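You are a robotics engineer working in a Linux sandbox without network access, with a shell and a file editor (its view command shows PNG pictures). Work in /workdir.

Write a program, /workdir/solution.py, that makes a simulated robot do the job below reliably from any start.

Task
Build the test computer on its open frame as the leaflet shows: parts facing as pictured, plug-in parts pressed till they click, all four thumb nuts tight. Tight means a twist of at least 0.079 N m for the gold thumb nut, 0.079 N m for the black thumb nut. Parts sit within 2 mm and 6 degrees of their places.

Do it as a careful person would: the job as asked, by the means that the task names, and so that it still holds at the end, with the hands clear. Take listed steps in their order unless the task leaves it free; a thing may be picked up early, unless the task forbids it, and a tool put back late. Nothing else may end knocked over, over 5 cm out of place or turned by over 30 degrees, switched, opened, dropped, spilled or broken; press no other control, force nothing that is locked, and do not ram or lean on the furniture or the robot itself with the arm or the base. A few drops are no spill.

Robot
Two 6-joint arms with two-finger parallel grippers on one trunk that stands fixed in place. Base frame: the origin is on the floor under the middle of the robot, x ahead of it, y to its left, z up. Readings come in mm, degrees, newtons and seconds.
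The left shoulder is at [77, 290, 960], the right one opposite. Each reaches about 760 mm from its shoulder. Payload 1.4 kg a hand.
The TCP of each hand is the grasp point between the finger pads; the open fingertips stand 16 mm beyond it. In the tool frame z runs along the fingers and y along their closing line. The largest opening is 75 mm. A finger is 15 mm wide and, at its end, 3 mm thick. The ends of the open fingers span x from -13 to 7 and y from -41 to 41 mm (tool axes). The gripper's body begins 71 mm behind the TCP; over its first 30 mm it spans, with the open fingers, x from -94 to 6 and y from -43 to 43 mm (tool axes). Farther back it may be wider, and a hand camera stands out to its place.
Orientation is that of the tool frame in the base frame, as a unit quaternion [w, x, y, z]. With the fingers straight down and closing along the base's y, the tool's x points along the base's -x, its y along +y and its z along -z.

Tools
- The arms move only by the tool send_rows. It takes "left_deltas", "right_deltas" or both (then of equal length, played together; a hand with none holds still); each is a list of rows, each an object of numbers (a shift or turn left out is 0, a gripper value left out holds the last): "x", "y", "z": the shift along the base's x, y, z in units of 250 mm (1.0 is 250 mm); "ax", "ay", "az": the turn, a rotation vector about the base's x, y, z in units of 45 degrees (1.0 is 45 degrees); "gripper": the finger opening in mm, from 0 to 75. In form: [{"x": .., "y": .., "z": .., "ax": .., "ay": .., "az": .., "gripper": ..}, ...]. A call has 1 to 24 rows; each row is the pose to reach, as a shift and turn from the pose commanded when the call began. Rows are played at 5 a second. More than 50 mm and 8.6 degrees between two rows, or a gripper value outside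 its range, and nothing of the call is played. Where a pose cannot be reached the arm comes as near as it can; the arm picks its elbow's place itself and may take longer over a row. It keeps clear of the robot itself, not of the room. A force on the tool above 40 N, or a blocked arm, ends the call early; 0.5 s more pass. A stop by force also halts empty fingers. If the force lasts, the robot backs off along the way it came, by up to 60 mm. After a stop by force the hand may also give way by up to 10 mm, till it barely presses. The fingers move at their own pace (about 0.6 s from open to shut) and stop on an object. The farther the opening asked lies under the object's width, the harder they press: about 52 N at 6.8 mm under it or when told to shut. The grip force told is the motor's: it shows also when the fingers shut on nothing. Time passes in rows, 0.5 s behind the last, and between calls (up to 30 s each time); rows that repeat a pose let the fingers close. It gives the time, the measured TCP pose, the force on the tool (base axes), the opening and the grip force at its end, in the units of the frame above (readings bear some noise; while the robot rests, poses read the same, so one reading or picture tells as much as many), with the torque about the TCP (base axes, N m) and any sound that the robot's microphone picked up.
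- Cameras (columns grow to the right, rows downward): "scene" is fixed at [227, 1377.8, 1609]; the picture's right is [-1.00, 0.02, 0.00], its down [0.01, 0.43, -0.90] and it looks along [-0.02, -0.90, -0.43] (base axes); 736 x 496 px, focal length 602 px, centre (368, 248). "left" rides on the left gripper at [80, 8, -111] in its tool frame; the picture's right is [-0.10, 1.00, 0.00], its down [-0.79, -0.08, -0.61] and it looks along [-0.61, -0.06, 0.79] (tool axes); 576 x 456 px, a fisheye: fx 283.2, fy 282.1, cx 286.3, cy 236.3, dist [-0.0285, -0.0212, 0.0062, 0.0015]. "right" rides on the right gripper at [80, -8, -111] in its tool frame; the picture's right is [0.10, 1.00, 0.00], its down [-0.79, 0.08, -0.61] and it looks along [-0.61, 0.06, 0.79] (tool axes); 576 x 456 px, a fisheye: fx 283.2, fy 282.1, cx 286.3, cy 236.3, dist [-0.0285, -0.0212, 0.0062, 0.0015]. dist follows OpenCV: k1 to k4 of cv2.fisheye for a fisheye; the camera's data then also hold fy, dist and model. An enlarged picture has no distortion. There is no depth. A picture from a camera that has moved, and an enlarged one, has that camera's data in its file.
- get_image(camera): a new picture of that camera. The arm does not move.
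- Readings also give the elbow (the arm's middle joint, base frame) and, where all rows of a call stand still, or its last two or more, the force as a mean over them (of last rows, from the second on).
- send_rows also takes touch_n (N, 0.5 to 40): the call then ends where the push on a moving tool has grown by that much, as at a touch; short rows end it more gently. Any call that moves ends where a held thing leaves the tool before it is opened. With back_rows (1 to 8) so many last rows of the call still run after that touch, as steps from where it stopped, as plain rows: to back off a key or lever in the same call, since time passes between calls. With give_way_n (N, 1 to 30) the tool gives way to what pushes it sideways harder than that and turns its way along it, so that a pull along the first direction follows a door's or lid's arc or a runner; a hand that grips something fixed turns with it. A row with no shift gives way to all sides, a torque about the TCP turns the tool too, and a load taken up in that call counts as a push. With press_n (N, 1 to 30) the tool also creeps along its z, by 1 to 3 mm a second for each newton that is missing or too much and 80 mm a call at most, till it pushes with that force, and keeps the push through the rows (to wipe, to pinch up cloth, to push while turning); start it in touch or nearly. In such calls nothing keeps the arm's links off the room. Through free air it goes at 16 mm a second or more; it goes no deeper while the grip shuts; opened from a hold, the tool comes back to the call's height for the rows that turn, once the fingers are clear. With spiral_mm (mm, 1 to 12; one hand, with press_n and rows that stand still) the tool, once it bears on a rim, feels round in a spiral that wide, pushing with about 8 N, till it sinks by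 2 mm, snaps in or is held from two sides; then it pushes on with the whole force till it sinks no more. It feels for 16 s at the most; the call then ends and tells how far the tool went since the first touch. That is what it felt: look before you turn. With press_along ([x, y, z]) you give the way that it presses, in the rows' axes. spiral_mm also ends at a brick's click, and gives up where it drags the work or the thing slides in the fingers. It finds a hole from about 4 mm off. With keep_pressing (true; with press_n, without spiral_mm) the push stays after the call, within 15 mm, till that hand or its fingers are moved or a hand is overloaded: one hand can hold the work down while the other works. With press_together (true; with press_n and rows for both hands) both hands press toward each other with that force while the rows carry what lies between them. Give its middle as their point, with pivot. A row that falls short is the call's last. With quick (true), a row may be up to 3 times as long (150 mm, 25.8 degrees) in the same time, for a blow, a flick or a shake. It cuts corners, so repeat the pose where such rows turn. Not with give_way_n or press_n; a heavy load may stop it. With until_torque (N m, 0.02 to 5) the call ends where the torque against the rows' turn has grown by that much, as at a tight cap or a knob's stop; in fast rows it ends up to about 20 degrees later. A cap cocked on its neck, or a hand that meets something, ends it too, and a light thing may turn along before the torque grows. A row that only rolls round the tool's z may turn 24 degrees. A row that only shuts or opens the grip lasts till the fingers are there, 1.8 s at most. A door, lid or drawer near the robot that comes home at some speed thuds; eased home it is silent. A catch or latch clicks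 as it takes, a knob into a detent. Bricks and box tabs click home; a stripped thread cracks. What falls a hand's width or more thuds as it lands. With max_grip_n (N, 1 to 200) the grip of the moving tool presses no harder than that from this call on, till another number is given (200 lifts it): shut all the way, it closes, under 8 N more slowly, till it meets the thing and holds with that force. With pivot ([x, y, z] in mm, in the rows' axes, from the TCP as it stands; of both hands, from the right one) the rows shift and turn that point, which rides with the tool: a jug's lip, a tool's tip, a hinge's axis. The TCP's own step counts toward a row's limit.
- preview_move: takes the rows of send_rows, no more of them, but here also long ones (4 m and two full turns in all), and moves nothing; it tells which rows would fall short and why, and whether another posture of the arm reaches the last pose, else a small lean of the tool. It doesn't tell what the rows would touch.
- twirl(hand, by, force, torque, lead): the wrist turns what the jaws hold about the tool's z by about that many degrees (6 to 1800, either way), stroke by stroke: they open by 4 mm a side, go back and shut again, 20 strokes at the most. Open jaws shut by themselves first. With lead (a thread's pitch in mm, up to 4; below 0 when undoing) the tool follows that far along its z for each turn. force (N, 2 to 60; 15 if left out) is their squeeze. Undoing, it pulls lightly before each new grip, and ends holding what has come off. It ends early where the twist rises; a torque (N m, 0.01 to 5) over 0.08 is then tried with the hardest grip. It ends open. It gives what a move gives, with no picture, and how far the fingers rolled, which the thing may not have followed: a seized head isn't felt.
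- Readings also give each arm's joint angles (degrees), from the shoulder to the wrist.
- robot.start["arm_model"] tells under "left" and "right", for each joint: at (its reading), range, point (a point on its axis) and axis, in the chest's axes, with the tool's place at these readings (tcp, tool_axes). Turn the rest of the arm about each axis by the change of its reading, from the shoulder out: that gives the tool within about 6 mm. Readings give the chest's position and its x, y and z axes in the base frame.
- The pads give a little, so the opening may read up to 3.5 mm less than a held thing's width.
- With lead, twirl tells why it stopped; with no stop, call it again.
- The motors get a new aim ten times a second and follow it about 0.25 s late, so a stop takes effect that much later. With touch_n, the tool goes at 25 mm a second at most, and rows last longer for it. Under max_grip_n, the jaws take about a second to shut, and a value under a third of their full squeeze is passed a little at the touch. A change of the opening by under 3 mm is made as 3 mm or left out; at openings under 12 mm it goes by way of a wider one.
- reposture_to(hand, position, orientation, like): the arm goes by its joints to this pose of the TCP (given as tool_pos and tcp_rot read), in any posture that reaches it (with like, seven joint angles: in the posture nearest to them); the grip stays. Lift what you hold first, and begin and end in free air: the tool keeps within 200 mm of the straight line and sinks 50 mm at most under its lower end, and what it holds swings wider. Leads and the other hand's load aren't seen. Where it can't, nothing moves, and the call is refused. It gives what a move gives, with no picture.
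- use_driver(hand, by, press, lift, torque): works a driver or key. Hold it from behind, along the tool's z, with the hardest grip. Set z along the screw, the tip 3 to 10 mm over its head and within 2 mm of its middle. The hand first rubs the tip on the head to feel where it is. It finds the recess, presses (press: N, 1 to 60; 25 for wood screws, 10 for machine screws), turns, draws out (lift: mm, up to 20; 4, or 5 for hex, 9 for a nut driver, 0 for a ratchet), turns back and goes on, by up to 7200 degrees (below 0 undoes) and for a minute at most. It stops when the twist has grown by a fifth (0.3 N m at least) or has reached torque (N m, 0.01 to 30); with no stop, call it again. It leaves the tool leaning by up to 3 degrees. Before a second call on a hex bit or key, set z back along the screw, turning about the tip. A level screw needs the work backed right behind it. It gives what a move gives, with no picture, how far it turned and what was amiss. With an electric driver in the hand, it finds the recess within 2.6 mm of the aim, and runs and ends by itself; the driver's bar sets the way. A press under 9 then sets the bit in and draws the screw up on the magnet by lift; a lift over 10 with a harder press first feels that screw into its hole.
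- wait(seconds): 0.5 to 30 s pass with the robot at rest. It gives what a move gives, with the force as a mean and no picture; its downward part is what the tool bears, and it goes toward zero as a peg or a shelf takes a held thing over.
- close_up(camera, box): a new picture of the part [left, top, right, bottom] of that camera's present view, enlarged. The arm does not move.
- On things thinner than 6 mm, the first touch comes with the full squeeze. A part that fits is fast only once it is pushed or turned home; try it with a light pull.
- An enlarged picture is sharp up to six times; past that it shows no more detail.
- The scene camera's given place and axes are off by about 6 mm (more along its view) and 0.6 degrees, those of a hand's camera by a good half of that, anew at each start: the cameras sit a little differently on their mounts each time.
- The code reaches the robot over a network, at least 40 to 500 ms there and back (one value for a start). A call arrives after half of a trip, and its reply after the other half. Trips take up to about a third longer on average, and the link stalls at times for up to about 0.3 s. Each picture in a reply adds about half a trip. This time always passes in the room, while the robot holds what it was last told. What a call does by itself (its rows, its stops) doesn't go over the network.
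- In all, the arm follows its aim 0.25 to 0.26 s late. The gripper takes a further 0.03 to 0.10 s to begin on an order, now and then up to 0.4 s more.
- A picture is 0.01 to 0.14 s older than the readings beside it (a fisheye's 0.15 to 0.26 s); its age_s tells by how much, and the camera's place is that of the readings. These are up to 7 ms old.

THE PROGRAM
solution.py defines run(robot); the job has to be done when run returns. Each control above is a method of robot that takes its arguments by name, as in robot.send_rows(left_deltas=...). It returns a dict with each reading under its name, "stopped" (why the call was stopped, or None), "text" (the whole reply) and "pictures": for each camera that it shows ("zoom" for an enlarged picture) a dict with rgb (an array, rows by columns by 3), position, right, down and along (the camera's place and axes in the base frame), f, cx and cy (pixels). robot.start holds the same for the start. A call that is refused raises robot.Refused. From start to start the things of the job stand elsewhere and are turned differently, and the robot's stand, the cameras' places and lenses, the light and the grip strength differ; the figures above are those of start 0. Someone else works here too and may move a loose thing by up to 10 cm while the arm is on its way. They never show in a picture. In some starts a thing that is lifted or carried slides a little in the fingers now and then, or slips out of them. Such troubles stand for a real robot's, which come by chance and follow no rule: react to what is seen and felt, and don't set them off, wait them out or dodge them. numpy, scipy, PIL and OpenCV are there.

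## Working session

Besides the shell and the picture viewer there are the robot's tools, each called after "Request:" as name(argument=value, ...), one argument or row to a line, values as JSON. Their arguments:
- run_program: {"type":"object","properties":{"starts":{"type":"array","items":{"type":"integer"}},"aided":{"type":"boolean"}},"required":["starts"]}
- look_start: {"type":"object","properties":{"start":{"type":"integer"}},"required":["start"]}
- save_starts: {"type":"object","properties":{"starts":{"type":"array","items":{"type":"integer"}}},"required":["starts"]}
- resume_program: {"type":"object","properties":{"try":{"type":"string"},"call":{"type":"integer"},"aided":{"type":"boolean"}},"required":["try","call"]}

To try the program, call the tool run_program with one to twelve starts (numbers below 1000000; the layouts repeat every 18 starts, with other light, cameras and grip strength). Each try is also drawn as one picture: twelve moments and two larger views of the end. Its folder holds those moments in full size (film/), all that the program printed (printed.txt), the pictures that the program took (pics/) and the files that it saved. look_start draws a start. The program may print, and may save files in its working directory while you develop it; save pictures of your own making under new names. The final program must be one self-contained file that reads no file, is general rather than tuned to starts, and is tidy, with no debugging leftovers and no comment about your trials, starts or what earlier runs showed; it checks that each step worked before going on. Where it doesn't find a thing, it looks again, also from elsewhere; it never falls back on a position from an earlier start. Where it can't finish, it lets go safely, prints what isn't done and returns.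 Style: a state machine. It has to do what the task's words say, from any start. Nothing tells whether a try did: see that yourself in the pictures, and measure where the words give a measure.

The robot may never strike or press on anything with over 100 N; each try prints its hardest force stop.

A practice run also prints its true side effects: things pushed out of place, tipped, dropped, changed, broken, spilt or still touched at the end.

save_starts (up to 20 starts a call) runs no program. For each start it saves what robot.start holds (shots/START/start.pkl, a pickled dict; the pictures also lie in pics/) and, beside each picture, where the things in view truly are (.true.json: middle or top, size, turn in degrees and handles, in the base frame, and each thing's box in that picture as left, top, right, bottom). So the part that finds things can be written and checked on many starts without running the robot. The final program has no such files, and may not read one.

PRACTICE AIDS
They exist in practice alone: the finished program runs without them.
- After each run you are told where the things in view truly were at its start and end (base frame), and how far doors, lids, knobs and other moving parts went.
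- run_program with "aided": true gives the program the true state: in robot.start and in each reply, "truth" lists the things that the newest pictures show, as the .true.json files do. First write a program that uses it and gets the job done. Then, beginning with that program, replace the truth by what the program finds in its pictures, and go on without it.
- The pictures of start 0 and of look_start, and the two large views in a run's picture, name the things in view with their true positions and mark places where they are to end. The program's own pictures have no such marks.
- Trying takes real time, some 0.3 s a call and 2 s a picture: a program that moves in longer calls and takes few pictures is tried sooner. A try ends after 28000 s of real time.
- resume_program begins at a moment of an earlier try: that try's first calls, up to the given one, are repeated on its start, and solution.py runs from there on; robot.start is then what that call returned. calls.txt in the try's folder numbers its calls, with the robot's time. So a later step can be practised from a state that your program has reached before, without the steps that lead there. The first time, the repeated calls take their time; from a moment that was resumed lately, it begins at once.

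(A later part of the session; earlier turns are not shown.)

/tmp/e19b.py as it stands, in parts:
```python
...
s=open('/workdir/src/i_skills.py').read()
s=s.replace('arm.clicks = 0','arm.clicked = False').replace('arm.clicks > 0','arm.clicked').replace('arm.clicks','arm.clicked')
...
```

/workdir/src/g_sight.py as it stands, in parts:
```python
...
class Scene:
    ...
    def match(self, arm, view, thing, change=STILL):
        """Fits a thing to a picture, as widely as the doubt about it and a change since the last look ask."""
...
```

```bash
cd /workdir && cat src/g_sight.py
```

```text
# --------------------------------------------------------------------- scene

def in_holder(name, height=5.0, axes=None):
    return pose(np.add(RACK_AT, (*HOLDERS[name][:2], height)), axes)


STORED = [("mainboard", pose((0, 0, 21.6)), (1.5, 1.5, 0.3, 0.3, 0.3, 1.0)),
          ("processor", pose((-150, 60, 16)), (4, 4, 0.3, 0.5, 0.5, 7)),
          ("contact frame", pose((-150, -35, 16)), (8, 5, 1.5, 1, 8, 3)),
          ("memory", in_holder("near memory", 4, ry(3.4)), (0.5, 0.5, 0.5, 0.4, 3, 0.4)),
          ("memory", in_holder("far memory", 4, ry(-3.4)), (0.5, 0.5, 0.5, 0.4, 3, 0.4)),
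          ("power module", in_holder("power", 4), (0.5, 0.5, 0.5, 2, 0.5, 0.7)),
          ("drive", in_holder("drive", 4), (0.5, 1.0, 0.5, 2, 0.5, 0.7)),
          ("card", in_holder("card", 4), (0.5, 1.0, 0.5, 3, 0.5, 0.5)),
          ("cooler", in_holder("cooler", 4), (1, 1, 0.5, 1, 1, 1)),
          ("fan", in_holder("fan", 44), (1, 1, 0.5, 1, 2, 1))]
LANDMARKS = (("mainboard",), ("memory", "power module", "drive", "card"))
LOOSE = ["frame", "heat sink", "gold nut", "gold nut", "button", "black nut", "black nut"]
STILL, STANDING = np.zeros((6, 6)), variances((0.1, 0.1, 0.02, 0.02, 0.02, 0.05))
SETTLED, NUDGED = variances((0.8, 0.8, 0.1, 0.2, 0.2, 1.5)), variances((6.0, 6.0, 0.2, 0.1, 0.1, 4.0))
SLIDING, SLIPPED = variances((0.15, 0.05, 0.15, 0.08, 0.3, 0.08)), variances((5.0, 0.7, 5.0, 2.0, 14.0, 2.0))
UNSURE, TOPPLED = variances((1.5, 0.1, 1.5, 0.3, 1.5, 0.3)), variances((3.0, 3.0, 3.0, 6.0, 6.0, 5.0))
SQUARE_TURNS = Rotation.create_group("O").as_matrix()
LYING, TILTED = np.array([1.0, 1.0, 0.3, 0.5, 0.5, 1.0]), np.array([1.0, 1.0, 4.0, 8.0, 8.0, 1.0])


def across_sight(view, point):
    return np.linalg.svd((point - view.eye[:3, 3])[None])[2][1:]


def along_to(origin, ray, height):
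    """Where a ray comes to a height."""
    return origin + ray * (height - origin[2]) / ray[2]


def settled(kind, frame, floor):
    """The resting pose into which a thing falls from a pose close to it."""
    best = None
    for rest, k in itertools.product(kind.rests, range(kind.repeats)):
        rest = rest @ pose(axes=rz(360 * k / kind.repeats))
        swing = frame[:3, :3] @ rest[:3, :3].T
        if best is None or swing[2, 2] > best[0]:
            best = swing[2, 2], pose(axes=rz(heading(swing))) @ rest
    lowest = kind.shape.corners[apply(frame, kind.shape.corners)[:, 2].argmin()]
    return shifted(best[1], np.r_[(apply(frame, lowest) - apply(best[1], lowest))[:2], floor])


class Scene:
    """The bench and all that is on it, kept up to date from the hands' pictures."""

    def __init__(self, robot):
        self.belief, self.ear = Belief(), Ear()
        self.arms = [Arm(robot, side, self.belief, self.ear) for side in ("left", "right")]
        common = np.zeros((6, len(self.belief.covariance)))
        for arm in self.arms:
            common[:, arm.calibration.slot][:, Calibration.STAND] = lever(pose((500, 0, BENCH_TOP)), arm.chain.base).T
        self.belief.covariance += common.T @ variances((40, 40, 8, 0.7, 0.7, 2.5)) @ common
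        self.kinds = catalogue()
        self.mat = mat_model()
        self.bench = Thing("bench", Kind(joined([(self.mat, pose()), *trays()]), MAT, 0.0), self.belief)
        stocks = [[(self.kinds[name].shape, stored) for name, stored, _ in STORED if name in names] for names in LANDMARKS]
        self.landmarks = [Thing("tray", Kind(joined([tray, *stock]), TRAY, 0.0), self.belief) for tray, stock in zip(trays(), stocks)]
        self.fingers = Thing("fingers", Kind(hand_shape(75.0), FINGER, 0.0), self.belief)
        self.things = [Thing(name, self.kinds[name], self.belief) for name in [entry[0] for entry in STORED] + LOOSE]
        self.computer, self.fitted = self.named("frame")[0], {}

    def named(self, name):
        return [thing for thing in self.things if thing.name == name]

    def placed(self):
        return [thing for thing in self.things if thing.local is not None]

    def homes(self, thing):
        return [self.bench.pose @ stored for name, stored, _ in STORED if name == thing.name]

    def grounded(self, thing):
        """A thing's pose, raised out of the mat or tray if it has been measured a little too low."""
        floor = min(self.bare.heights(thing.middle), BENCH_TOP + 4.0)
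        return raised(thing.pose, max(floor - apply(thing.pose, thing.shape.corners)[:, 2].min(), 0.0))

    def is_loose(self, thing):
        """Whether a thing is out of the places in the trays."""
        return not any(gap(home, thing.pose)[0] < 25 and lean(thing.pose) < 25 for home in self.homes(thing))

    def distrust(self, point):
        """Has the things near a mishap measured anew when they next come into view."""
        for thing in self.placed():
            if thing.hand is None and thing is not self.computer and norm((thing.middle - point)[:2]) < thing.shape.radius + 70:
                self.belief.loosen(thing, SETTLED)
                thing.seen = False

    def bare(self):
        shoulders = Shape([box((100, 166), (-495, 495), (840, 895), None)])
        return Relief([(self.bench.shape, self.bench.pose), (shoulders, pose())])

    def relief(self, *without, extra=()):
        things = [(thing.shape, thing.pose) for thing in self.placed() if thing.hand is None and thing not in without]
        return Relief([*things, *extra], self.bare)

    def scenery(self, *without):
        """Shapes and poses of all that a camera may see."""
        hands = [(hand_shape(round(arm.opening, 1)), arm.tool) for arm in self.arms if self.fingers not in without]
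        if any(thing in self.landmarks for thing in without):
            return [(self.mat, self.bench.pose), *hands]
        return [(thing.shape, thing.pose) for thing in [self.bench, *self.placed()]
                if thing.local is not None and thing not in without] + hands

    # ---- measuring

    def match(self, arm, view, thing, change=STILL):
        """Fits a thing to a picture, as widely as the doubt about it and a change since the last look ask."""
        view.eye = arm.eye
        middle, radius = thing.middle, min(thing.shape.radius, 150.0)
        own = thing.rows(middle)[:, thing.slot]
        rows = thing.rows(middle) - arm.calibration.eye_rows(arm.posture, middle)
        sight = middle - view.eye[:3, 3]
        noise = variances([0.08] * 3 + [math.degrees(0.08 / radius)] * 3) + own @ change @ own.T
        noise[:3, :3] += np.outer(sight, sight) * (0.14 / radius + 1.0 / radius ** 2) ** 2
        match = Match([view], thing.shape, thing.pose, self.belief.doubt(rows) + noise, self.scenery(thing)).solve()
        match.rows, match.change, match.colours = rows, change, match.colouring()
        match.quality = math.sqrt(match.support * match.colours) * (match.count >= 8)
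        match.good = match.quality >= np.interp(min(match.doubt, 0.6 * match.moved + 0.5), (1.0, 4.0), (0.3, 0.42)) and match.surprise < 7.0
        return match

    def adopt(self, thing, match):
        self.belief.loosen(thing, match.change)
        self.belief.learn(match.rows, match.prior, match.twist, match.covariance)

    def measure(self, arm, view, thing, change=STILL, upset=None, least=0.0):
        """Measures a thing that may have moved a little or, if that fits clearly better, a good deal."""
        match = self.match(arm, view, thing, change)
        if upset is not None and (match.quality < 0.62 or match.surprise > 4.0):
            wide = self.match(arm, view, thing, upset)
            match = wide if wide.good and (wide.quality > match.quality + 0.06 or not match.good) else match
        good = match.good and match.quality >= least
        trace("measure", thing.name + "*" * (match.change is upset), match, good, view, self)
        if good and not (thing.hand is arm and thing.seen and match.moved < 0.1):
            self.adopt(thing, match)
            view.eye, thing.seen = arm.eye, True
        return good

    def exposure(self, view, thing, frame=None):
        """The share of a thing that is in a picture and not hidden."""
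        points = apply(thing.pose if frame is None else frame, thing.shape.edges.mean(1)[::len(thing.shape.edges) // 60 + 1])
        reach = np.linalg.norm(points - view.eye[:3, 3], axis=1)
        depth = cast(self.scenery(thing), view.eye[:3, 3], unit(points - view.eye[:3, 3]))[0]
        return np.mean(view.shows(view.project(points)) & (depth > reach - 5))

    def zoom(self, arm, points, margin=10.0):
        """An enlarged picture of some points and their surroundings."""
        lens = arm.lens
        lens.eye = arm.eye
        pixels = lens.project(np.asarray(points))
        low, high = pixels.min(0), pixels.max(0)
        least = max(48.0 * (lens.rays((low + high) / 2) @ lens.eye[:3, 2]) ** 2, 16.0)
        half = min(max((high - low).max() / 2 + margin / lens.grain(np.mean(points, axis=0)), least), 200.0)
        middle = np.clip((low + high) / 2, half + 1, lens.size - half - 1)
        return self.picture(arm, [*(middle - half), *(middle + half)])

    def picture(self, arm, box=None):
        """A new picture, with its exposure and tint set by what is known to be in it."""
        view = arm.picture(box)
        if arm.oriented:
            pixels = np.stack(np.meshgrid(*(np.linspace(4, size - 5, 24) for size in view.size)), -1).reshape(-1, 2)
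            _, colour, normal, _ = cast(self.scenery(), view.eye[:3, 3], view.rays(pixels))
            expected, seen = shaded(colour, normal), sample(view.blurred(1.5), pixels)
            good = ~np.isnan(expected[:, 0]) & (likeness(seen, expected) > 0.25) & view.shows(pixels)
            if good.sum() > 40:
                view.rgb, view.blurs = view.rgb * np.float32(np.median((expected[good] + 5) / (seen[good] + 5), axis=0)), {}
        return view

    def look_at(self, arm, thing, change=STILL, upset=None, least=0.0):
        """Measures a thing in an enlarged picture."""
        doubt = self.belief.doubt(thing.rows(thing.middle) - arm.calibration.eye_rows(arm.posture, thing.middle)) + change
        margin = (8.0 if upset is None else 14.0) + min(1.5 * math.sqrt(np.trace(doubt[:3, :3])), 30.0)
        return self.measure(arm, self.zoom(arm, apply(thing.pose, thing.shape.corners), margin), thing, change, upset, least)

    # ---- getting to know the cameras and the bench

    def calibrate(self, arm):
        """Learns from the fingers how the camera sits, and from the mat how it tints."""
        view = arm.picture()
        pixels = np.stack(np.meshgrid(*(np.arange(0, size, 4) for size in view.size)), -1).reshape(-1, 2)
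        colours = sample(view.rgb, pixels[view.rays(pixels)[:, 2] < -0.5])
        mat = colours[likeness(colours, np.array(MAT, float)) > 0.5]
        if len(mat) > 200:
            arm.gain = arm.gain * MAT / np.median(mat, axis=0)
        self.fingers.shape = hand_shape(round(arm.opening, 1))
        self.fingers.put(pose(), STILL, arm)
        tips = [(x, y * (arm.opening / 2 + 10), z) for x, z in ((7, TIP), (-30, -20)) for y in (-1, 1)]
        return self.measure(arm, self.zoom(arm, apply(arm.tool, tips)), self.fingers)

    def orient(self, arm):
        """Finds the trays in an arm's first pictures, with the help of the parts stored on them."""
        view, board = arm.picture(), self.kinds["mainboard"]
        if self.bench.local is None:
            arm.oriented = any(self.try_bench(arm, view, pixel) for pixel in self.spots(view, board, board.marks[0], None))
            for thing, (_, stored, spread) in zip(self.things, STORED if arm.oriented else ()):
                thing.put(self.bench.pose @ stored, variances(spread))
            return
        for tray in sorted(self.landmarks, key=lambda tray: view.grain(tray.middle)):
            view.eye = arm.eye
            if self.exposure(view, tray) > 0.75 and view.grain(tray.middle) < 1.7:
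                arm.oriented |= self.look_at(arm, tray, least=0.55)

    def try_bench(self, arm, view, pixel):
        """Takes a green patch for the mainboard on its tray, and sees whether that fits."""
        stored, before = STORED[0][1], self.belief.covariance.copy()
        point = view.on_level(pixel, BENCH_TOP + stored[2, 3])
        for thing in (self.bench, *self.landmarks):
            thing.put(pose(point - stored[:3, 3]), STILL)
        self.belief.tie(across_sight(view, point) @ arm.calibration.eye_rows(arm.posture, point)[:3], np.eye(2) * 20.0 ** 2)
        if not self.look_at(arm, self.landmarks[0], least=0.58):
            self.bench.local, self.belief.covariance = None, before
            return False
        offset = arm.calibration.values[:3] * (1, 1, 0)
        for thing in (self.bench, *self.landmarks):
            thing.local = shifted(thing.local, -offset)
        for each in self.arms:
            each.calibration.values[:3] -= offset
        return True

    # ---- finding things

    def ground(self, view):
        """For a grid of pixels: the colours expected, and where nothing new can be made out."""
        grid = np.stack(np.meshgrid(*(np.arange(0, size, 2) for size in view.size)), -1)
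        x, y, _ = np.moveaxis(apply(inverse(self.bench.pose), view.on_level(grid, BENCH_TOP + 20)), -1, 0)
        inside = (x > BENCH_X[0] - 60) & (x < 330) & (y > BENCH_Y[0] - 50) & (y < BENCH_Y[1] + 30) & view.shows(grid)
        expected = np.full((*inside.shape, 3), np.nan)
        _, colour, normal, _ = cast(self.scenery(), view.eye[:3, 3], view.rays(grid[inside]))
        expected[inside] = shaded(colour, normal)
        return expected

    def spots(self, view, kind, mark, expected):
        """Pixels where a patch of a telling colour shows that nothing known accounts for, the likeliest first."""
        seen = view.blurred(0.7)[::2, ::2]
        like = likeness(seen, mark.colour)
        if expected is not None and kind.shape.radius < 20:
            like = np.maximum(like, likeness(seen, 0.75 * mark.colour + 0.25 * expected))
        mask = like > 0.4
        if expected is not None:
            known = np.isnan(expected[..., 0]) | (likeness(np.nan_to_num(expected), mark.colour) > 0.4)
            mask &= (like > likeness(seen, expected)) & ~known
        size = 1 + 2 * (kind.shape.radius > 40)
        mask = cv2.morphologyEx(mask.astype(np.uint8), cv2.MORPH_OPEN, np.ones((2, 2) if size == 1 else (size, size)))
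        mask = cv2.morphologyEx(mask, cv2.MORPH_CLOSE, np.ones((size, size)))
        _, _, stats, centres = cv2.connectedComponentsWithStats(mask)
        found = []
        for cells, pixel in zip(stats[1:, cv2.CC_STAT_AREA], 2 * centres[1:]):
            area = cells * (2 * view.grain(view.on_level(pixel, BENCH_TOP + 10))) ** 2
            if 0.1 * mark.patch < area < min(6 * kind.shape.radius ** 2, 12 * mark.patch) and view.rays(pixel)[2] < -0.25:
                found.append((abs(math.log(area / mark.patch)), pixel))
        return [pixel for _, pixel in sorted(found, key=lambda entry: entry[0])]

    def clues(self, view, thing, expected):
        """Marks and pixels worth a closer look. A thing that was lost may show any of its colours, not far from where it was."""
        kind = thing.kind
        if thing.last is None:
            return [(kind.marks[0], pixel) for pixel in self.spots(view, kind, kind.marks[0], expected)[:4]]
        found = [(gap(pose(view.on_level(pixel, BENCH_TOP + 10)), thing.last)[0] + 25 * rank, mark, pixel)
                 for mark in kind.marks for rank, pixel in enumerate(self.spots(view, kind, mark, expected))]
        return [(mark, pixel) for far, mark, pixel in sorted(found, key=lambda entry: entry[0])[:5] if far < 400 or kind.shape.radius < 20]

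    def support(self, point):
        """Height of what lies under a point."""
        fixed = [(thing.shape, thing.pose) for thing in (self.bench, self.computer) if thing.local is not None]
        offsets = np.array([(0, 0, 0), (4, 0, 0), (-4, 0, 0), (0, 4, 0), (0, -4, 0)])
        drops = [cast(fixed, np.r_[point[:2], BENCH_TOP + 300] + offset, -UP[None])[0][0] for offset in offsets]
        return BENCH_TOP + 300 - min(np.median(drops), 300.0)

    def resting(self, kind, mark, origin, ray):
        """Poses on level ground that put a coloured patch on a ray, each with the rank of the side that it rests on."""
        for rank, rest in enumerate(kind.rests):
            height = apply(rest, mark.at)[2]
            floor = self.support(along_to(origin, ray, BENCH_TOP + height))
            for yaw in range(0, 360 // kind.repeats if abs(rest[2, 2]) > 0.99 else 360, 30):
                frame = pose(axes=rz(yaw)) @ rest
                yield shifted(frame, along_to(origin, ray, floor + height) - apply(frame, mark.at)), rank

    def guesses(self, view, thing, mark, ray):
        """Rated poses on level ground that put a coloured patch near a ray: the best ones, and the best on each side."""
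        kind, others, random, rated = thing.kind, self.scenery(thing), np.random.default_rng(0), []
        for frame, rank in self.resting(kind, mark, view.eye[:3, 3], ray):
            jitter = random.normal(size=(48, 6)) * (*[0.1 * kind.shape.radius + 0.5] * 2, 0, 0, 0, 8)
            frames = twisted(frame, apply(frame, kind.shape.middle), jitter * (np.arange(48) > 0)[:, None])
            scores = Pattern(view, kind.shape, frame, others).rate(frames)
            rated.append((scores.max(), frames[scores.argmax()], rank))
        rated.sort(key=lambda entry: -entry[0] * (1.0 if entry[2] == 0 else 0.96))
        ranks = [rank for *_, rank in rated]
        rated = [entry[:2] for k, entry in enumerate(rated) if k < 3 or ranks[:k].count(ranks[k]) < 1 + (len(kind.rests) < 4)]
        return sorted(rated, key=lambda entry: -entry[0])[:8]

    def evidence(self, view, thing, point):
        return Evidence(view, thing.shape, self.scenery(thing), point)

    def tumbled(self, view, thing, mark, ray):
        """Rated poses of a fallen thing near a ray, which may lean on whatever is there."""
        kind, origin, ground, random = thing.kind, view.eye[:3, 3], self.relief(thing), np.random.default_rng(0)
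        point = origin + ray * min(cast(self.scenery(thing), origin, ray[None])[0][0] - 8.0, 900.0)
        evidence, radius = self.evidence(view, thing, point), kind.shape.radius
        probes = kind.shape.middle + radius * np.array([UP, -UP] + [(1, 0, 0)] * (kind.repeats == 1))

        def bettered(frames, count, spread, keep):
            jitter = random.normal(size=(count, len(frames), 6)) * spread * np.repeat((0.12 * radius, 9.0), 3)
            jitter[0], jitter[:count // 3, :, 3:5] = 0.0, 0.0
            tries = twisted(frames, placed(frames, kind.shape.middle[None])[:, 0], jitter)
            tries = ground.lowered(kind, tries.reshape(-1, 4, 4), ray)
            gains = evidence.rate(tries)[0]
            best = gains.reshape(count, -1).argmax(0) * len(frames) + np.arange(len(frames))
            best = best[spaced(placed(tries[best], probes).reshape(len(best), -1), np.argsort(-gains[best]), 0.6 * radius, keep)]
            return tries[best], gains[best]

        axes = [rz(yaw) @ rest[:3, :3] for rest in kind.rests for yaw in range(0, 360, 15)] * 3
        axes = np.concatenate([axes, Rotation.random(1200, random_state=0).as_matrix()])
        frames = np.array([pose(point - each @ mark.at, each) for each in axes])
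        for stage in ((3, 1.2, 50), (30, 1.0, 24), (40, 0.7, 12), (50, 0.4, 12)):
            frames, gains = bettered(frames, *stage)
        flips = [turned_about(pose(), kind.shape.middle, flip) for flip in SQUARE_TURNS]
        frames = np.concatenate([frames, frames[0] @ np.array(flips)])
        for stage in ((24, 0.4, 10), (50, 0.2, 4)):
            frames, gains = bettered(frames, *stage)
        return [(gain, frame) for gain, frame in zip(gains, frames) if gain >= gains[0] - 0.3 * abs(gains[0])]

    def try_pose(self, arm, view, thing, frame, spread):
        """Fits a thing from a guess that was read off this picture. Gives the fit and the belief that goes with it."""
        before = self.belief.covariance.copy()
        thing.put(frame, variances(spread * (80, 80, 1, 1, 1, 10)))
        rows = thing.rows(thing.middle) - arm.calibration.eye_rows(arm.posture, thing.middle)
        self.belief.tie(across_sight(view, thing.middle) @ rows[:3], np.eye(2) * (0.06 * thing.shape.radius + 0.6) ** 2)
        match = self.match(arm, view, thing)
        match.belief, self.belief.covariance, thing.local = self.belief.covariance, before, None
        return match

    def identify(self, arm, view, thing, mark, pixel):
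        """Looks whether a coloured patch is the thing, and how it lies. One that was lost may lean on something."""
        ray, fallen = view.rays(pixel), thing.last is not None and thing is not self.computer
        guess, least = (self.tumbled, (0.15, 0.25)) if fallen else (self.guesses, (0.25, 0.35))
        guesses = guess(view, thing, mark, ray)
        trace("guess", thing.name, guesses[0][0], apply(guesses[0][1], thing.shape.middle))
        if guesses[0][0] < least[0]:
            return False
        if thing.shape.radius < 90 * view.grain(guesses[0][1][:3, 3]):
            view = self.zoom(arm, apply(guesses[0][1], thing.shape.corners), 0.5 * thing.shape.radius)
            guesses = guess(view, thing, mark, ray)
            trace("guess", thing.name, guesses[0][0], apply(guesses[0][1], thing.shape.middle))
            if guesses[0][0] < least[1]:
                return False
        if fallen and guesses[0][0] > 0.7:
            guesses += self.guesses(view, thing, mark, ray)
        return self.recognise(arm, view, thing, [frame for _, frame in guesses], 30 < thing.shape.radius < 120)

    def recognise(self, arm, view, thing, frames, tilted, rival=0.0):
        """Takes the thing to be where it best fits a picture from some guesses, if it fits well."""
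        spreads = [TILTED if tilted or gap(frame, settled(thing.kind, frame, 0.0))[1] > 3 else LYING for frame in frames]
        matches = [self.try_pose(arm, view, thing, frame, spread) for frame, spread in zip(frames, spreads)]
        best = max(matches, key=lambda match: match.quality + np.interp(lean(match.frame), (20, 40, 140, 160), (0.03, 0, 0, -0.05)))
        least = 0.56 if thing.shape.radius < 20 else 0.52
        if thing.last is not None:
            gain, area = np.ravel(self.evidence(view, thing, apply(best.frame, thing.shape.middle)).rate(best.frame[None]))
            least += np.interp(gain / (area + 0.05), (0.0, 0.2, 0.5, 1.2), (0.2, 0.06, 0.0, -0.05))
            trace("   cand", [(round(m.quality, 2), round(lean(m.frame))) for m in matches], gain / (area + 0.05), area, least)
        good = best.quality >= max(least, rival) and self.exposure(view, thing, best.frame) > 0.65
        trace("identify", thing.name, best, good, view, self)
        if good:
            self.belief.covariance, thing.local, thing.hand, thing.seen = best.belief, best.guess, None, True
            self.adopt(thing, best)
            view.eye, thing.certain = arm.eye, thing.name != "fan"
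            (self.turn_nut if thing.certain else self.turn_fan)(view, thing)
        return good

    def turn_fan(self, view, fan):
        """Takes the fan to be turned as its hub and its blades tell, if a picture shows one of its faces well."""
        frame, origin = fan.pose, view.eye[:3, 3]
        eye = apply(inverse(frame), origin)

        def seen(radii, angles):
            points = np.array([rx(angle) @ (12.5 * np.sign(eye[0]), radius, 0) for radius in radii for angle in angles])
            sights, pixels = apply(frame, points) - origin, view.project(apply(frame, points))
            free = view.shows(pixels) & (cast(self.scenery(fan), origin, unit(sights))[0] > np.linalg.norm(sights, axis=1))
            return unit(points - eye)[free], tones(sample(view.blurred(0.7), pixels))[free], free.mean()

        _, hub, hub_share = seen((4, 9), range(0, 360, 30))
        _, housing, housing_share = seen((42,), [corner + aside for corner in range(45, 360, 90) for aside in (-13, 13)])
        rays, blades, share = seen((16.5, 18, 23, 24, 28.5, 29.5, 34.5), [angle for angle in range(0, 360, 2) if abs(angle % 90 - 45) > 7])
        if abs(unit(eye)[0]) < 0.5 or view.grain(fan.middle) > 0.7 or min(hub_share, housing_share, share) < 0.45:
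            return
        bright = np.median(hub[:, 0]) - np.median(housing[:, 0]) > 0.45
        turns, rotor = [rz(0 if bright == (eye[0] < 0) else 180) @ rx(roll) for roll in range(0, 360, 90)], rotor_model()
        fits = np.array([np.corrcoef(np.isfinite(rotor.cast(eye @ axes, rays @ axes)[0]), blades[:, 1].clip(0, 1))[0, 1] for axes in turns])
        trace("blades", unit(eye)[0], share, np.median(hub[:, 0]) - np.median(housing[:, 0]), fits)
        if fits.max() > max(0.25, np.sort(fits)[-2] + 0.13):
            fan.local, fan.certain = fan.local @ pose(axes=turns[fits.argmax()]), True

    def turn_nut(self, view, thing):
        """Takes a nut to be the other way round if its foot shows no hole, or its top shows one. Gives whether it does."""
        frame, top, toward = thing.pose, thing.shape.high[2], unit(view.eye[:3, 3] - thing.middle)
        end, circle = top * (frame[:3, 2] @ toward > 0), np.array([rz(angle)[0] for angle in range(0, 360, 20)])

        def brightness(points):
            return sample(view.blurred(1.0), view.project(apply(frame, points + end * UP))).sum(-1)

        if not thing.kind.bored or abs(frame[:3, 2] @ toward) < 0.4 or view.grain(thing.middle) > 0.6:
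            return False
        contrast = min(brightness(0.8 * circle + off).mean() for off in 1.0 * circle) / np.percentile(brightness(4.0 * circle), 35)
        trace("hole", thing.name, end, contrast, frame[:3, 2] @ toward)
        if contrast > 0.5 if end else contrast < 0.8:
            return False
        thing.local = thing.local @ pose(top * UP, rx(180))
        return True

    def reconsider(self, arm, thing):
        """Takes a small thing to lie on another side if that fits a picture clearly better. Gives whether it does."""
        view, mark, frame = self.zoom(arm, apply(thing.pose, thing.shape.corners)), thing.kind.marks[0], thing.local
        quality = self.match(arm, view, thing).quality
        if quality > 0.45 and self.turn_nut(view, thing):
            return True
        guesses = self.guesses(view, thing, mark, unit(apply(frame, mark.at) - view.eye[:3, 3])) if quality < 0.62 else []
        frames = [guess for _, guess in guesses if 37 < lean(inverse(frame) @ guess) <= (143 if thing.kind.bored else 180)]
        if frames and self.recognise(arm, view, thing, frames, False, quality + 0.07):
            return True
        thing.local = frame
        return False

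    def look_back(self, arm, thing):
        """Looks closely for a lost thing: as it last stood, back in its holder, and anywhere near."""
        view = self.zoom(arm, [(*thing.last[:2, 3], BENCH_TOP + 15)], thing.shape.radius + 50.0)
        frames = [home for home in self.homes(thing) if all(gap(home, other.pose)[0] > 10 for other in self.placed())]
        points = apply(thing.last, thing.kind.skin)
        fall = max((points[:, 2] - self.relief().heights(points)).min(), 0.0)
        frames = [frame for frame in frames + [raised(thing.last, -fall)] * int(fall < 25) if self.exposure(view, thing, frame) > 0.65]
        if not (frames and self.recognise(arm, view, thing, frames, True)):
            self.find_missing(arm, view)

    def plainly_shown(self, view, thing):
        return view.grain(thing.middle) < 0.25 + 0.1 * min(thing.shape.radius, 14.0) and self.exposure(view, thing) > 0.7

    def looks_right(self, view, thing):
        """Whether the colours in a wide picture are much as the thing should make them."""
        jitter = np.random.default_rng(0).normal(size=(60, 6)) * (2.5, 2.5, 0.5, 0, 0, 1)
        pattern = Pattern(view, thing.shape, thing.pose, self.scenery(thing))
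        return pattern.rate(twisted(thing.pose, thing.middle, jitter)).max() > 0.42

    def scan(self, arm):
        """Takes a wide picture, checks what is known against it and looks in it for what is missing."""
        view = self.picture(arm)
        for thing in sorted(self.things, key=lambda thing: -thing.shape.radius):
            if thing.local is not None and thing.hand is None and self.plainly_shown(view, thing):
                if not (thing.seen and self.looks_right(view, thing)):
                    if not self.look_at(arm, thing, SETTLED if thing.seen else STILL, NUDGED if thing.seen else None, 0.38):
                        thing.forget()
                    view.eye = arm.eye
        self.find_missing(arm, view)

    def find_missing(self, arm, view):
        expected = None
        for thing in sorted(self.things, key=lambda thing: -thing.shape.radius):
            if thing.local is None:
                expected = self.ground(view) if expected is None else expected
                if any(self.identify(arm, view, thing, *clue) for clue in self.clues(view, thing, expected)):
                    expected, view.eye = None, arm.eye
```

```bash
cd /workdir && cat tab.py; for n in $(seq 0 17); do python3 tab.py $n | python3 -c "
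import sys,re,math
out=[]
for l in sys.stdin:
    m=re.match(r'\s+(.*?)\s+\[(.*?)\]',l)
    if m and not l.startswith('=='):
        x,y,z=map(float,m.group(2).split(','))
        d=min(math.hypot(x-60,y-300),math.hypot(x-60,y+300))
        if d>590 and 'frame' not in m.group(1): out.append('%s(%d,%d)=%d'%(m.group(1),x,y,d))
print($n,out)
"; done; ls runs/064_start38/film | head -20
```

```text
import json,glob,pickle,sys
for s in map(int,sys.argv[1:]):
    d=pickle.load(open(f'shots/{s}/start.pkl','rb'))
    print('==',s,'scene',d['pictures']['scene']['position'],d['pictures']['scene']['f'],'L',d['left_tool_pos'],'R',d['right_tool_pos'],'chest',d['chest position'], d['chest axes'][0])
    seen={}
    for c in ('scene','left','right'):
        for t in json.load(open(f'shots/{s}/pics/000_{c}.true.json'))['things']:
            seen[(t['name'],tuple(t['centre']))]=t
    for k,t in sorted(seen.items()):
        print('  %-22s'%t['name'],t['centre'],t['size'],t['yaw'],t['tilt'],t['foot_top_z'],{a:b for a,b in t.items() if a not in('name','centre','size','yaw','tilt','foot_top_z','box')} or '')
0 ['black thumb nut(647,142)=607', 'tower cooler(720,-120)=684']
1 ['tower cooler(635,-135)=598']
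2 ['black thumb nut(765,193)=713']
3 ['start button module(748,275)=688']
4 ['start button module(623,2)=637']
5 ['tower cooler(728,-193)=676']
6 []
7 []
8 []
9 ['cooler fan(712,-278)=652', 'tower cooler(705,-130)=667']
10 []
11 ['chipset heat sink(648,-132)=611']
12 ['tower cooler(680,-223)=624']
13 ['tower cooler(696,-299)=636']
14 ['tower cooler(659,-8)=666']
15 ['cooler fan(791,-180)=740', 'start button module(680,-193)=629']
16 ['tower cooler(649,-130)=613']
17 ['black thumb nut(678,-26)=676']
00_0s.png
01_70s.png
02_125s.png
03_249s.png
04_388s.png
05_673s.png
06_831s.png
07_1142s.png
08_1410s.png
09_1930s.png
10_2262s.png
11_2611s.png
```

```bash
cd /workdir && sed -n 1,330p src/h_plan.py
```

```text
# ------------------------------------------------------------------ clearance

def sheet(corners, step):
    """Points spread over a quadrilateral."""
    a, b, c, d = np.array(corners, float)
    rows = np.linspace(0, 1, math.ceil(max(norm(d - a), norm(c - b)) / step) + 1)
    ends = [(a + share * (d - a), b + share * (c - b)) for share in rows]
    return np.vstack([np.linspace(first, last, math.ceil(norm(last - first) / step) + 1) for first, last in ends])


def skin(solid, step):
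    """Points spread over the sides of a solid."""
    under, over = np.split(solid.corners, 2)
    sides = [(under[k - 1], under[k], over[k], over[k - 1]) for k in range(len(under))]
    points = np.vstack([sheet(side, step) for side in sides + ([under, over] if len(under) == 4 else [])])
    return points[spaced(points, range(len(points)), step / 2, len(points))]


class Glove:
    """Points on a shut hand, with the way each moves as it opens and the extra margin that it needs."""

    def __init__(self):
        groups = []
        for side in (1, -1):
            for k, (first, second) in enumerate(zip(FINGER_LEVELS, FINGER_LEVELS[1:])):
                for face in (2, 3):
                    corners = [(x, side * ring[face], ring[0]) for ring, xs in ((first, (first[1], 6.6)), (second, (6.6, second[1])))
                               for x in xs]
                    groups.append((sheet(corners, 5.0 + 5 * k), side, k * (face - 2)))
            groups.append((sheet([(x, side * 25, z) for x, z in ((-94, -52), (7, -52), (7, -66), (-94, -66))], 14), side, 2))
        groups += [(skin(solid, 20.0), 0, 3) for solid in hand_body()]
        self.points = np.vstack([points for points, _, _ in groups])
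        self.sides = np.concatenate([np.full(len(points), side) for points, side, _ in groups])
        self.extras = np.concatenate([np.full(len(points), extra) for points, _, extra in groups])
        self.few = np.unique(np.r_[ConvexHull(self.points + np.outer(self.sides, (0, 15, 0))).vertices])
        self.basis = np.c_[self.points, np.ones(len(self.points)), self.sides / 2].T.astype(np.float32)

    def at(self, tools, openings, chosen=slice(None)):
        frames = np.concatenate([tools[:, :3], tools[:, :3, 1:2] * openings[:, None, None]], 2, dtype=np.float32)
        basis = self.basis[:, chosen]
        return (frames.reshape(-1, 5) @ basis).reshape(len(tools), 3, basis.shape[1]).swapaxes(1, 2)


GLOVE = Glove()


class Relief:
    """The heights of a scene on a millimetre grid, widened by growing margins."""

    CORNER, SIZE = np.array([150, -750]), np.array([850, 1500])
    WIDER, HIGHER = (1, 3, 5, 8, 12, 17), np.array([0.6, 1.0, 1.2, 4.0, 8.0, 12.0])
    GAPS = np.array([2.7, 4.7, 6.7])

    def __init__(self, things, base=None):
        self.plain = np.full(self.SIZE, BENCH_TOP - 200, np.float32) if base is None else base.plain.copy()
        for shape, frame in things:
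            for solid in shape.solids:
                self.stamp(solid, frame)

    def maps(self):
        maps, heights = [], self.plain
        for step in range(1, self.WIDER[-1] + 1):
            heights = cv2.dilate(heights, cv2.getStructuringElement(cv2.MORPH_RECT if step % 2 else cv2.MORPH_CROSS, (3, 3)))
            if step in self.WIDER:
                maps.append(heights + np.float32(self.HIGHER[len(maps)]))
        return np.stack(maps)

    def stamp(self, solid, frame):
        corners = apply(frame, solid.corners)[:, :2] - self.CORNER
        low, high = (np.clip(limit, 0, self.SIZE).astype(int) for limit in (corners.min(0), corners.max(0) + 2))
        normals = solid.normals @ frame[:3, :3].T
        offsets = solid.offsets + normals @ frame[:3, 3] + 0.5 * np.hypot(normals[:, 0], normals[:, 1])
        x, y = (np.arange(a, b) + corner for a, b, corner in zip(low, high, self.CORNER))
        rise = np.where(np.abs(normals[:, 2]) < 1e-5, 1e-5, normals[:, 2])
        bounds = (offsets - np.multiply.outer(x, normals[:, 0])[:, None] - np.multiply.outer(y, normals[:, 1])) / rise
        top, bottom = bounds[..., rise > 0].min(-1), bounds[..., rise < 0].max(-1)
        patch = self.plain[low[0]:high[0], low[1]:high[1]]
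        np.maximum(patch, np.where(top >= bottom, top, -np.inf), out=patch)

    @classmethod
    def cells(cls, points):
        x, y = (np.clip(points[..., k] + float(0.5 - cls.CORNER[k]), 0, float(cls.SIZE[k] - 1)).astype(np.int32) for k in (0, 1))
        return x * int(cls.SIZE[1]) + y

    def spaces(self, low, high):
        """For each cell, the distance to the nearest one whose height over the bench lies outside a range."""
        inside = (self.plain > BENCH_TOP + low) & (self.plain < BENCH_TOP + high)
        return cv2.distanceTransform(inside.astype(np.uint8), cv2.DIST_L2, 5)

    def heights(self, points):
        return self.plain.take(self.cells(points))

    def lowered(self, kind, frames, ray):
        """Poses moved along a ray until they touch the ground."""
        frames, points = frames.copy(), placed(frames, kind.skin)
        for way in (ray / ray[2], ray / ray[2], UP):
            shifts = np.outer((self.heights(points) - points[..., 2]).max(1), way)
            frames[:, :3, 3] += shifts
            points += shifts[:, None]
        return frames

    def clear(self, points, margins):
        layers = np.minimum(margins, len(self.WIDER) - 1).astype(np.int32) * self.plain.size
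        return (points[..., 2] >= self.maps.take(self.cells(points) + layers)).all(-1)

    def under(self, motors):
        """Whether it stays below the wrist's housings."""
        points = motors[..., None, :] + np.array([(16, 0, -23), (-16, 0, -23), (0, 16, -23), (0, -16, -23)])
        return (points[..., 2] >= self.maps[-1].take(self.cells(points))).all((-1, -2))

    def room(self, tools, widths, grades=3):
        """For each hand pose, the widest of the finger gaps that is clear from above; -1 for none."""
        room, left = np.full(len(tools), -1), np.arange(len(tools))
        for grade, finger_gap in enumerate(self.GAPS[:grades]):
            for chosen in (GLOVE.few, slice(None)):
                fits = [self.clear(GLOVE.at(tools[part], np.minimum(widths[part] + 2 * finger_gap, 75), chosen),
                                   GLOVE.extras[chosen] + grade) for part in np.array_split(left, len(left) // 300 + 1)]
                left = left[np.concatenate(fits)]
            room[left] = grade
        return room


# --------------------------------------------------------------------- grasps

STAND_OFF = 55.0


def backed(distance):
    """The step of a hand back along its fingers."""
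    return pose((0, 0, -distance))


class Grasps:
    """Tool poses in a thing's own frame, with the widths that the fingers meet, a cost and the widest finger gap for each."""

    def __init__(self, frames, widths, costs, rooms=None):
        self.frames, self.widths, self.costs = np.array(frames), np.array(widths, float), np.array(costs, float)
        self.rooms = np.full(len(self.costs), 2) if rooms is None else np.array(rooms)

    def some(self, chosen):
        return Grasps(self.frames[chosen], self.widths[chosen], self.costs[chosen], self.rooms[chosen])


def grasps_at(pinch, kind):
    """Frame, width and cost of the ways to put the pads on two faces."""
    face, half = pinch.face, pinch.size / 2
    pad = np.array([(x, z) for z in np.arange(0.5, 27, 1.0) for x in np.arange(6.1, -5.9 - 0.87 * z, -1.0)])
    anchors = [np.zeros(2)] + [sign * half * axis * 0.7 for axis in np.eye(2)[half > 26] for sign in (1, -1)]
    for anchor, angle in itertools.product(anchors, np.radians(np.arange(0, 360, 15))):
        way = np.array([math.sin(angle), -math.cos(angle)])
        behind = (half + np.sign(way) * anchor) / (np.abs(way) + 1e-9)
        entry = int(behind[1] <= behind[0])
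        for bite, flip in itertools.product(pinch.bites, (1, -1)):
            axes = np.c_[np.cross(flip * pinch.across, way @ face), flip * pinch.across, way @ face]
            tip = anchor + way * ((bite - 6.3 * abs(way[1 - entry])) / abs(way[entry]) - behind[entry])
            touching = tip + np.outer(pad[:, 0], face @ axes[:, 0]) - np.outer(pad[:, 1], way)
            touching = touching[(np.abs(touching) <= half).all(1)]
            if bite < pinch.size[entry] + 3 and len(touching) >= 30:
                arm = norm(face @ (kind.centre - pinch.middle) - touching.mean(0))
                cost = (36 + 0.12 * arm * min(kind.weight, 4.0) + 0.5 * arm) / math.sqrt(min(len(touching), 300)) - 2.0
                yield pose(pinch.middle + (tip - TIP * way) @ face, axes), pinch.width, cost + pinch.cost


def own_rooms(shape, frames, widths):
    """For each grasp, the widest of the finger gaps with which the hand slips over a shape; -1 for none."""
    rooms = np.full(len(frames), -1)
    for grade, finger_gap in enumerate(Relief.GAPS):
        good = np.flatnonzero(rooms == grade - 1)
        for back in (0, 12, 26, 45):
            points = GLOVE.at(frames[good] @ backed(back), np.minimum(widths[good] + 2 * finger_gap, 75))
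            owner, spot = np.nonzero(((points > shape.low - 8) & (points < shape.high + 8)).all(-1))
            touch = [shape.distance(points[owner[part], spot[part]]) < 0.4 + 2.0 * GLOVE.extras[spot[part]]
                     for part in np.array_split(np.arange(len(owner)), len(owner) // 5000 + 1)]
            good = np.delete(good, owner[np.concatenate(touch)])
        rooms[good] = grade
    return rooms


@functools.lru_cache(maxsize=None)
def grasps_of(kind):
    """The grasps that the hand can slip over the thing along its fingers."""
    grasps = Grasps(*zip(*(grasp for pinch in kind.pinches for grasp in grasps_at(pinch, kind))))
    grasps.rooms = own_rooms(kind.shape, grasps.frames, grasps.widths)
    return grasps.some(grasps.rooms >= 0)


def one_grasp(kind, frame, width):
    return Grasps([frame], [width], [0.0], np.maximum(own_rooms(kind.shape, frame[None], np.array([width])), 0))


def crowding(grasps):
    """For all pairs of grasps, a cost for the two hands' closeness; infinite where they would meet."""
    grid, corner, step = hand_field()
    result, extras = np.zeros((len(grasps.frames),) * 2), GLOVE.extras[::3]
    points = GLOVE.at(grasps.frames, grasps.widths + 14, slice(None, None, 3))
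    for k, (frame, width) in enumerate(zip(grasps.frames, grasps.widths)):
        local = apply(inverse(frame), points)
        local[..., 1] = np.abs(local[..., 1]) - (width / 2 + 7) * (local[..., 2] > -66)
        cells = np.clip(np.rint((local - corner) / step), 0, np.array(grid.shape) - 1).astype(int)
        spare = grid[tuple(np.moveaxis(cells, -1, 0))] - 7.0 - 3.0 * extras
        result[k] = np.where(spare.min(1) > 0, np.maximum(16.0 - spare[:, extras == 3].min(1), 0) / 5, np.inf)
    return result + result.T


@functools.lru_cache(maxsize=None)
def hand_field():
    """Distances from a shut hand on a grid."""
    corner, step = np.array([-140.0, -60.0, -240.0]), 4.0
    cells = np.stack(np.meshgrid(np.arange(72), np.arange(40), np.arange(76), indexing="ij"), -1)
    shape = hand_shape(0.0)
    return np.array([shape.distance(corner + step * layer.reshape(-1, 3)) for layer in cells]).reshape(72, 40, 76), corner, step


# ---------------------------------------------------------------------- routes

SHALLOWER = np.array([0.0, 1.5, 3.0])


class Move:
    """What to do next with a thing: the arm, its grasp, the thing's pose and the opening to come or go with."""

    def __init__(self, action, arm, grasp, width, place, opening, cost, shift=None):
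        self.action, self.arm, self.grasp, self.width = action, arm, grasp, width
        self.place, self.opening, self.cost, self.shift = place, opening, cost, shift


def towed(thing, point, shift, steps=6):
    """The poses of a thing on the bench while one of its points is moved along."""
    frames, frame, gyration = [], thing.pose, 0.57 * thing.shape.radius
    for k in range(steps):
        arm = (point + k * shift / steps - apply(frame, thing.kind.centre)) * (1, 1, 0)
        swing = math.degrees(np.cross(arm, shift / steps)[2] / (arm @ arm + gyration ** 2))
        frame = shifted(turned_about(frame, point + k * shift / steps, rz(swing)), shift / steps)
        frames.append(frame)
    return np.array(frames)


def lies_flat(fan):
    return abs(fan.pose[2, 0]) > 0.7


def off_trunk(tools):
    """Whether the wrist and the camera keep away from the robot's body."""
    return (placed(tools, np.array([-WRIST_TO_TCP, (95.0, 0.0, -120.0)]))[..., 0] > (170, 200)).all(-1)


class Planner:
    """Finds the cheapest way to bring a thing to a goal, regrasping it on the bench or in the air where needed."""

    REGRASP, HANDOVER = 12.0, 10.0

    def __init__(self, scene):
        self.scene, self.arms = scene, scene.arms

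    def reach_costs(self, arm, tools, relief):
        """How awkward tool poses are for an arm; infinite where it can't take them."""
        q = arm.calibration.roughly(tools)
        room = leeway(q)
        good = (room > 1.0) & off_trunk(tools)
        good[good] = relief.under(arm.chain.motors(tools[good], q[good]))
        return np.where(good, 16.0 / (np.maximum(room, 0) + 2.0) + (np.maximum(60.0 - q[..., 2], 0) / 14) ** 2, np.inf)

    def standing_costs(self, grasps, places, relief, upright=1.0, care=1.0, steep=0.4):
        """Cost and finger room for each place, arm and grasp, for a thing that is taken or left from above."""
        tools = places[:, None] @ grasps.frames
        costs = np.full((len(places), 2, len(grasps.frames)), np.inf)
        where = np.nonzero(tools[..., 2, 2] < -steep)
        tools = tools[where]
        above = tools.copy()
        above[:, 2, 3] += 25.0
        spare = np.array([arm.calibration.leeway(above) for arm in self.arms])
        reach = np.where(spare > -2, [self.reach_costs(arm, tools, relief) for arm in self.arms] + 0.4 * np.maximum(4 - spare, 0), np.inf)
        room = np.full(len(tools), -1)
        useful = np.isfinite(reach).any(0)
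        room[useful] = np.minimum(relief.room(tools[useful], grasps.widths[where[1]][useful]), grasps.rooms[where[1]][useful])
        tilt = np.degrees(np.arccos(-np.maximum(tools[:, 2, 2], -1)))
        costs[where[0], :, where[1]] = (care * reach + np.array([2.5, 0.8, 0.0, np.inf])[room] + upright * (tilt / 35) ** 2
                                        + (upright - 1) * (tilt / 35) ** 4).T
        rooms = np.zeros((len(places), len(grasps.frames)), int)
        rooms[where] = room
        return costs, rooms

    def taking_costs(self, grasps, places, relief, whole):
        """The same for a hand that comes and goes along its fingers. whole: the scene with the thing itself."""
        costs, rooms = self.standing_costs(grasps, places, relief, steep=0.12)
        place, index = np.nonzero(np.isfinite(costs).any(1))
        tools = places[place] @ grasps.frames[index] @ backed(STAND_OFF)
        free = (whole.room(tools, grasps.widths[index] + 2 * Relief.GAPS[rooms[place, index]], 1) >= 0) & off_trunk(tools)
        q = np.array([arm.calibration.roughly(tools) for arm in self.arms])
        free = free & (leeway(drawn_in(q)) > 0) & (q[..., 2] > STRAIGHT + 3.0)
        costs[place, :, index] += np.where(free, 0.3 * np.maximum(LEAST_BEND - q[..., 2], 0.0), np.inf).T
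        return costs, rooms

    def free_spots(self, relief, radius, banned=None):
        """Bare places on the mat and the trays with room for a thing: some near each arm and some near both."""
        heights = relief.plain if banned is None else np.maximum(relief.plain, banned.plain)
        space = sum(cv2.distanceTransform((np.abs(heights - floor) < 1.0).astype(np.uint8), cv2.DIST_L2, 5)[::10, ::10]
                    for floor in (BENCH_TOP, BENCH_TOP + 4.0))
        inland = relief.spaces(-1.0, np.inf)[::10, ::10]
        cells = np.argwhere((space > radius + 10) & (inland > radius + 24))
        points = np.c_[cells * 10 + Relief.CORNER, heights[::10, ::10][tuple(cells.T)]]
        distances = [np.linalg.norm(points[:, :2] - arm.chain.base[:2], axis=1) for arm in self.arms]
        roominess = (3.0 * np.minimum(space - radius, 35) + 1.5 * np.minimum(inland - radius, 130))[tuple(cells.T)]
        chosen = [spaced(points, np.argsort(1.5 * np.abs(distance - 380) - roominess + 0.25 * np.abs(points[:, 1])), 60.0, count)
                  for distance, count in zip([*distances, np.maximum(*distances)], (4, 4, 3))]
        return points[np.unique(np.concatenate(chosen)).astype(int)]

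    def bench_places(self, kind, relief, rests, banned=None):
        spots = self.free_spots(relief, 0.8 * kind.shape.radius, banned)
        return np.array([pose(spot, rz(yaw)) @ rest for spot in spots for rest in rests for yaw in range(0, 360, 45)]).reshape(-1, 4, 4)

    def air_places(self, kind):
        count = 400
        random = np.random.default_rng(1)
        places = np.tile(np.eye(4), (count, 1, 1))
        places[:, :3, :3] = Rotation.random(count, random_state=1).as_matrix()
        middles = random.uniform((370, -50, 935), (470, 50, 965), (count, 3))
        places[:, :3, 3] = middles - places[:, :3, :3] @ kind.shape.middle
        return places

    def air_costs(self, grasps, places, relief):
        """Cost for each place, arm and grasp of holding a thing in the air with the hand on its own side."""
        tools = places[:, None] @ grasps.frames
        costs = np.full((len(places), 2, len(grasps.frames)), np.inf)
        for k, arm in enumerate(self.arms):
            where = np.nonzero((tools[..., 2, 2] < -0.15) & (arm.chain.mirror * tools[..., 1, 2] < -0.1))
            back = tools[where] @ backed(STAND_OFF)
```

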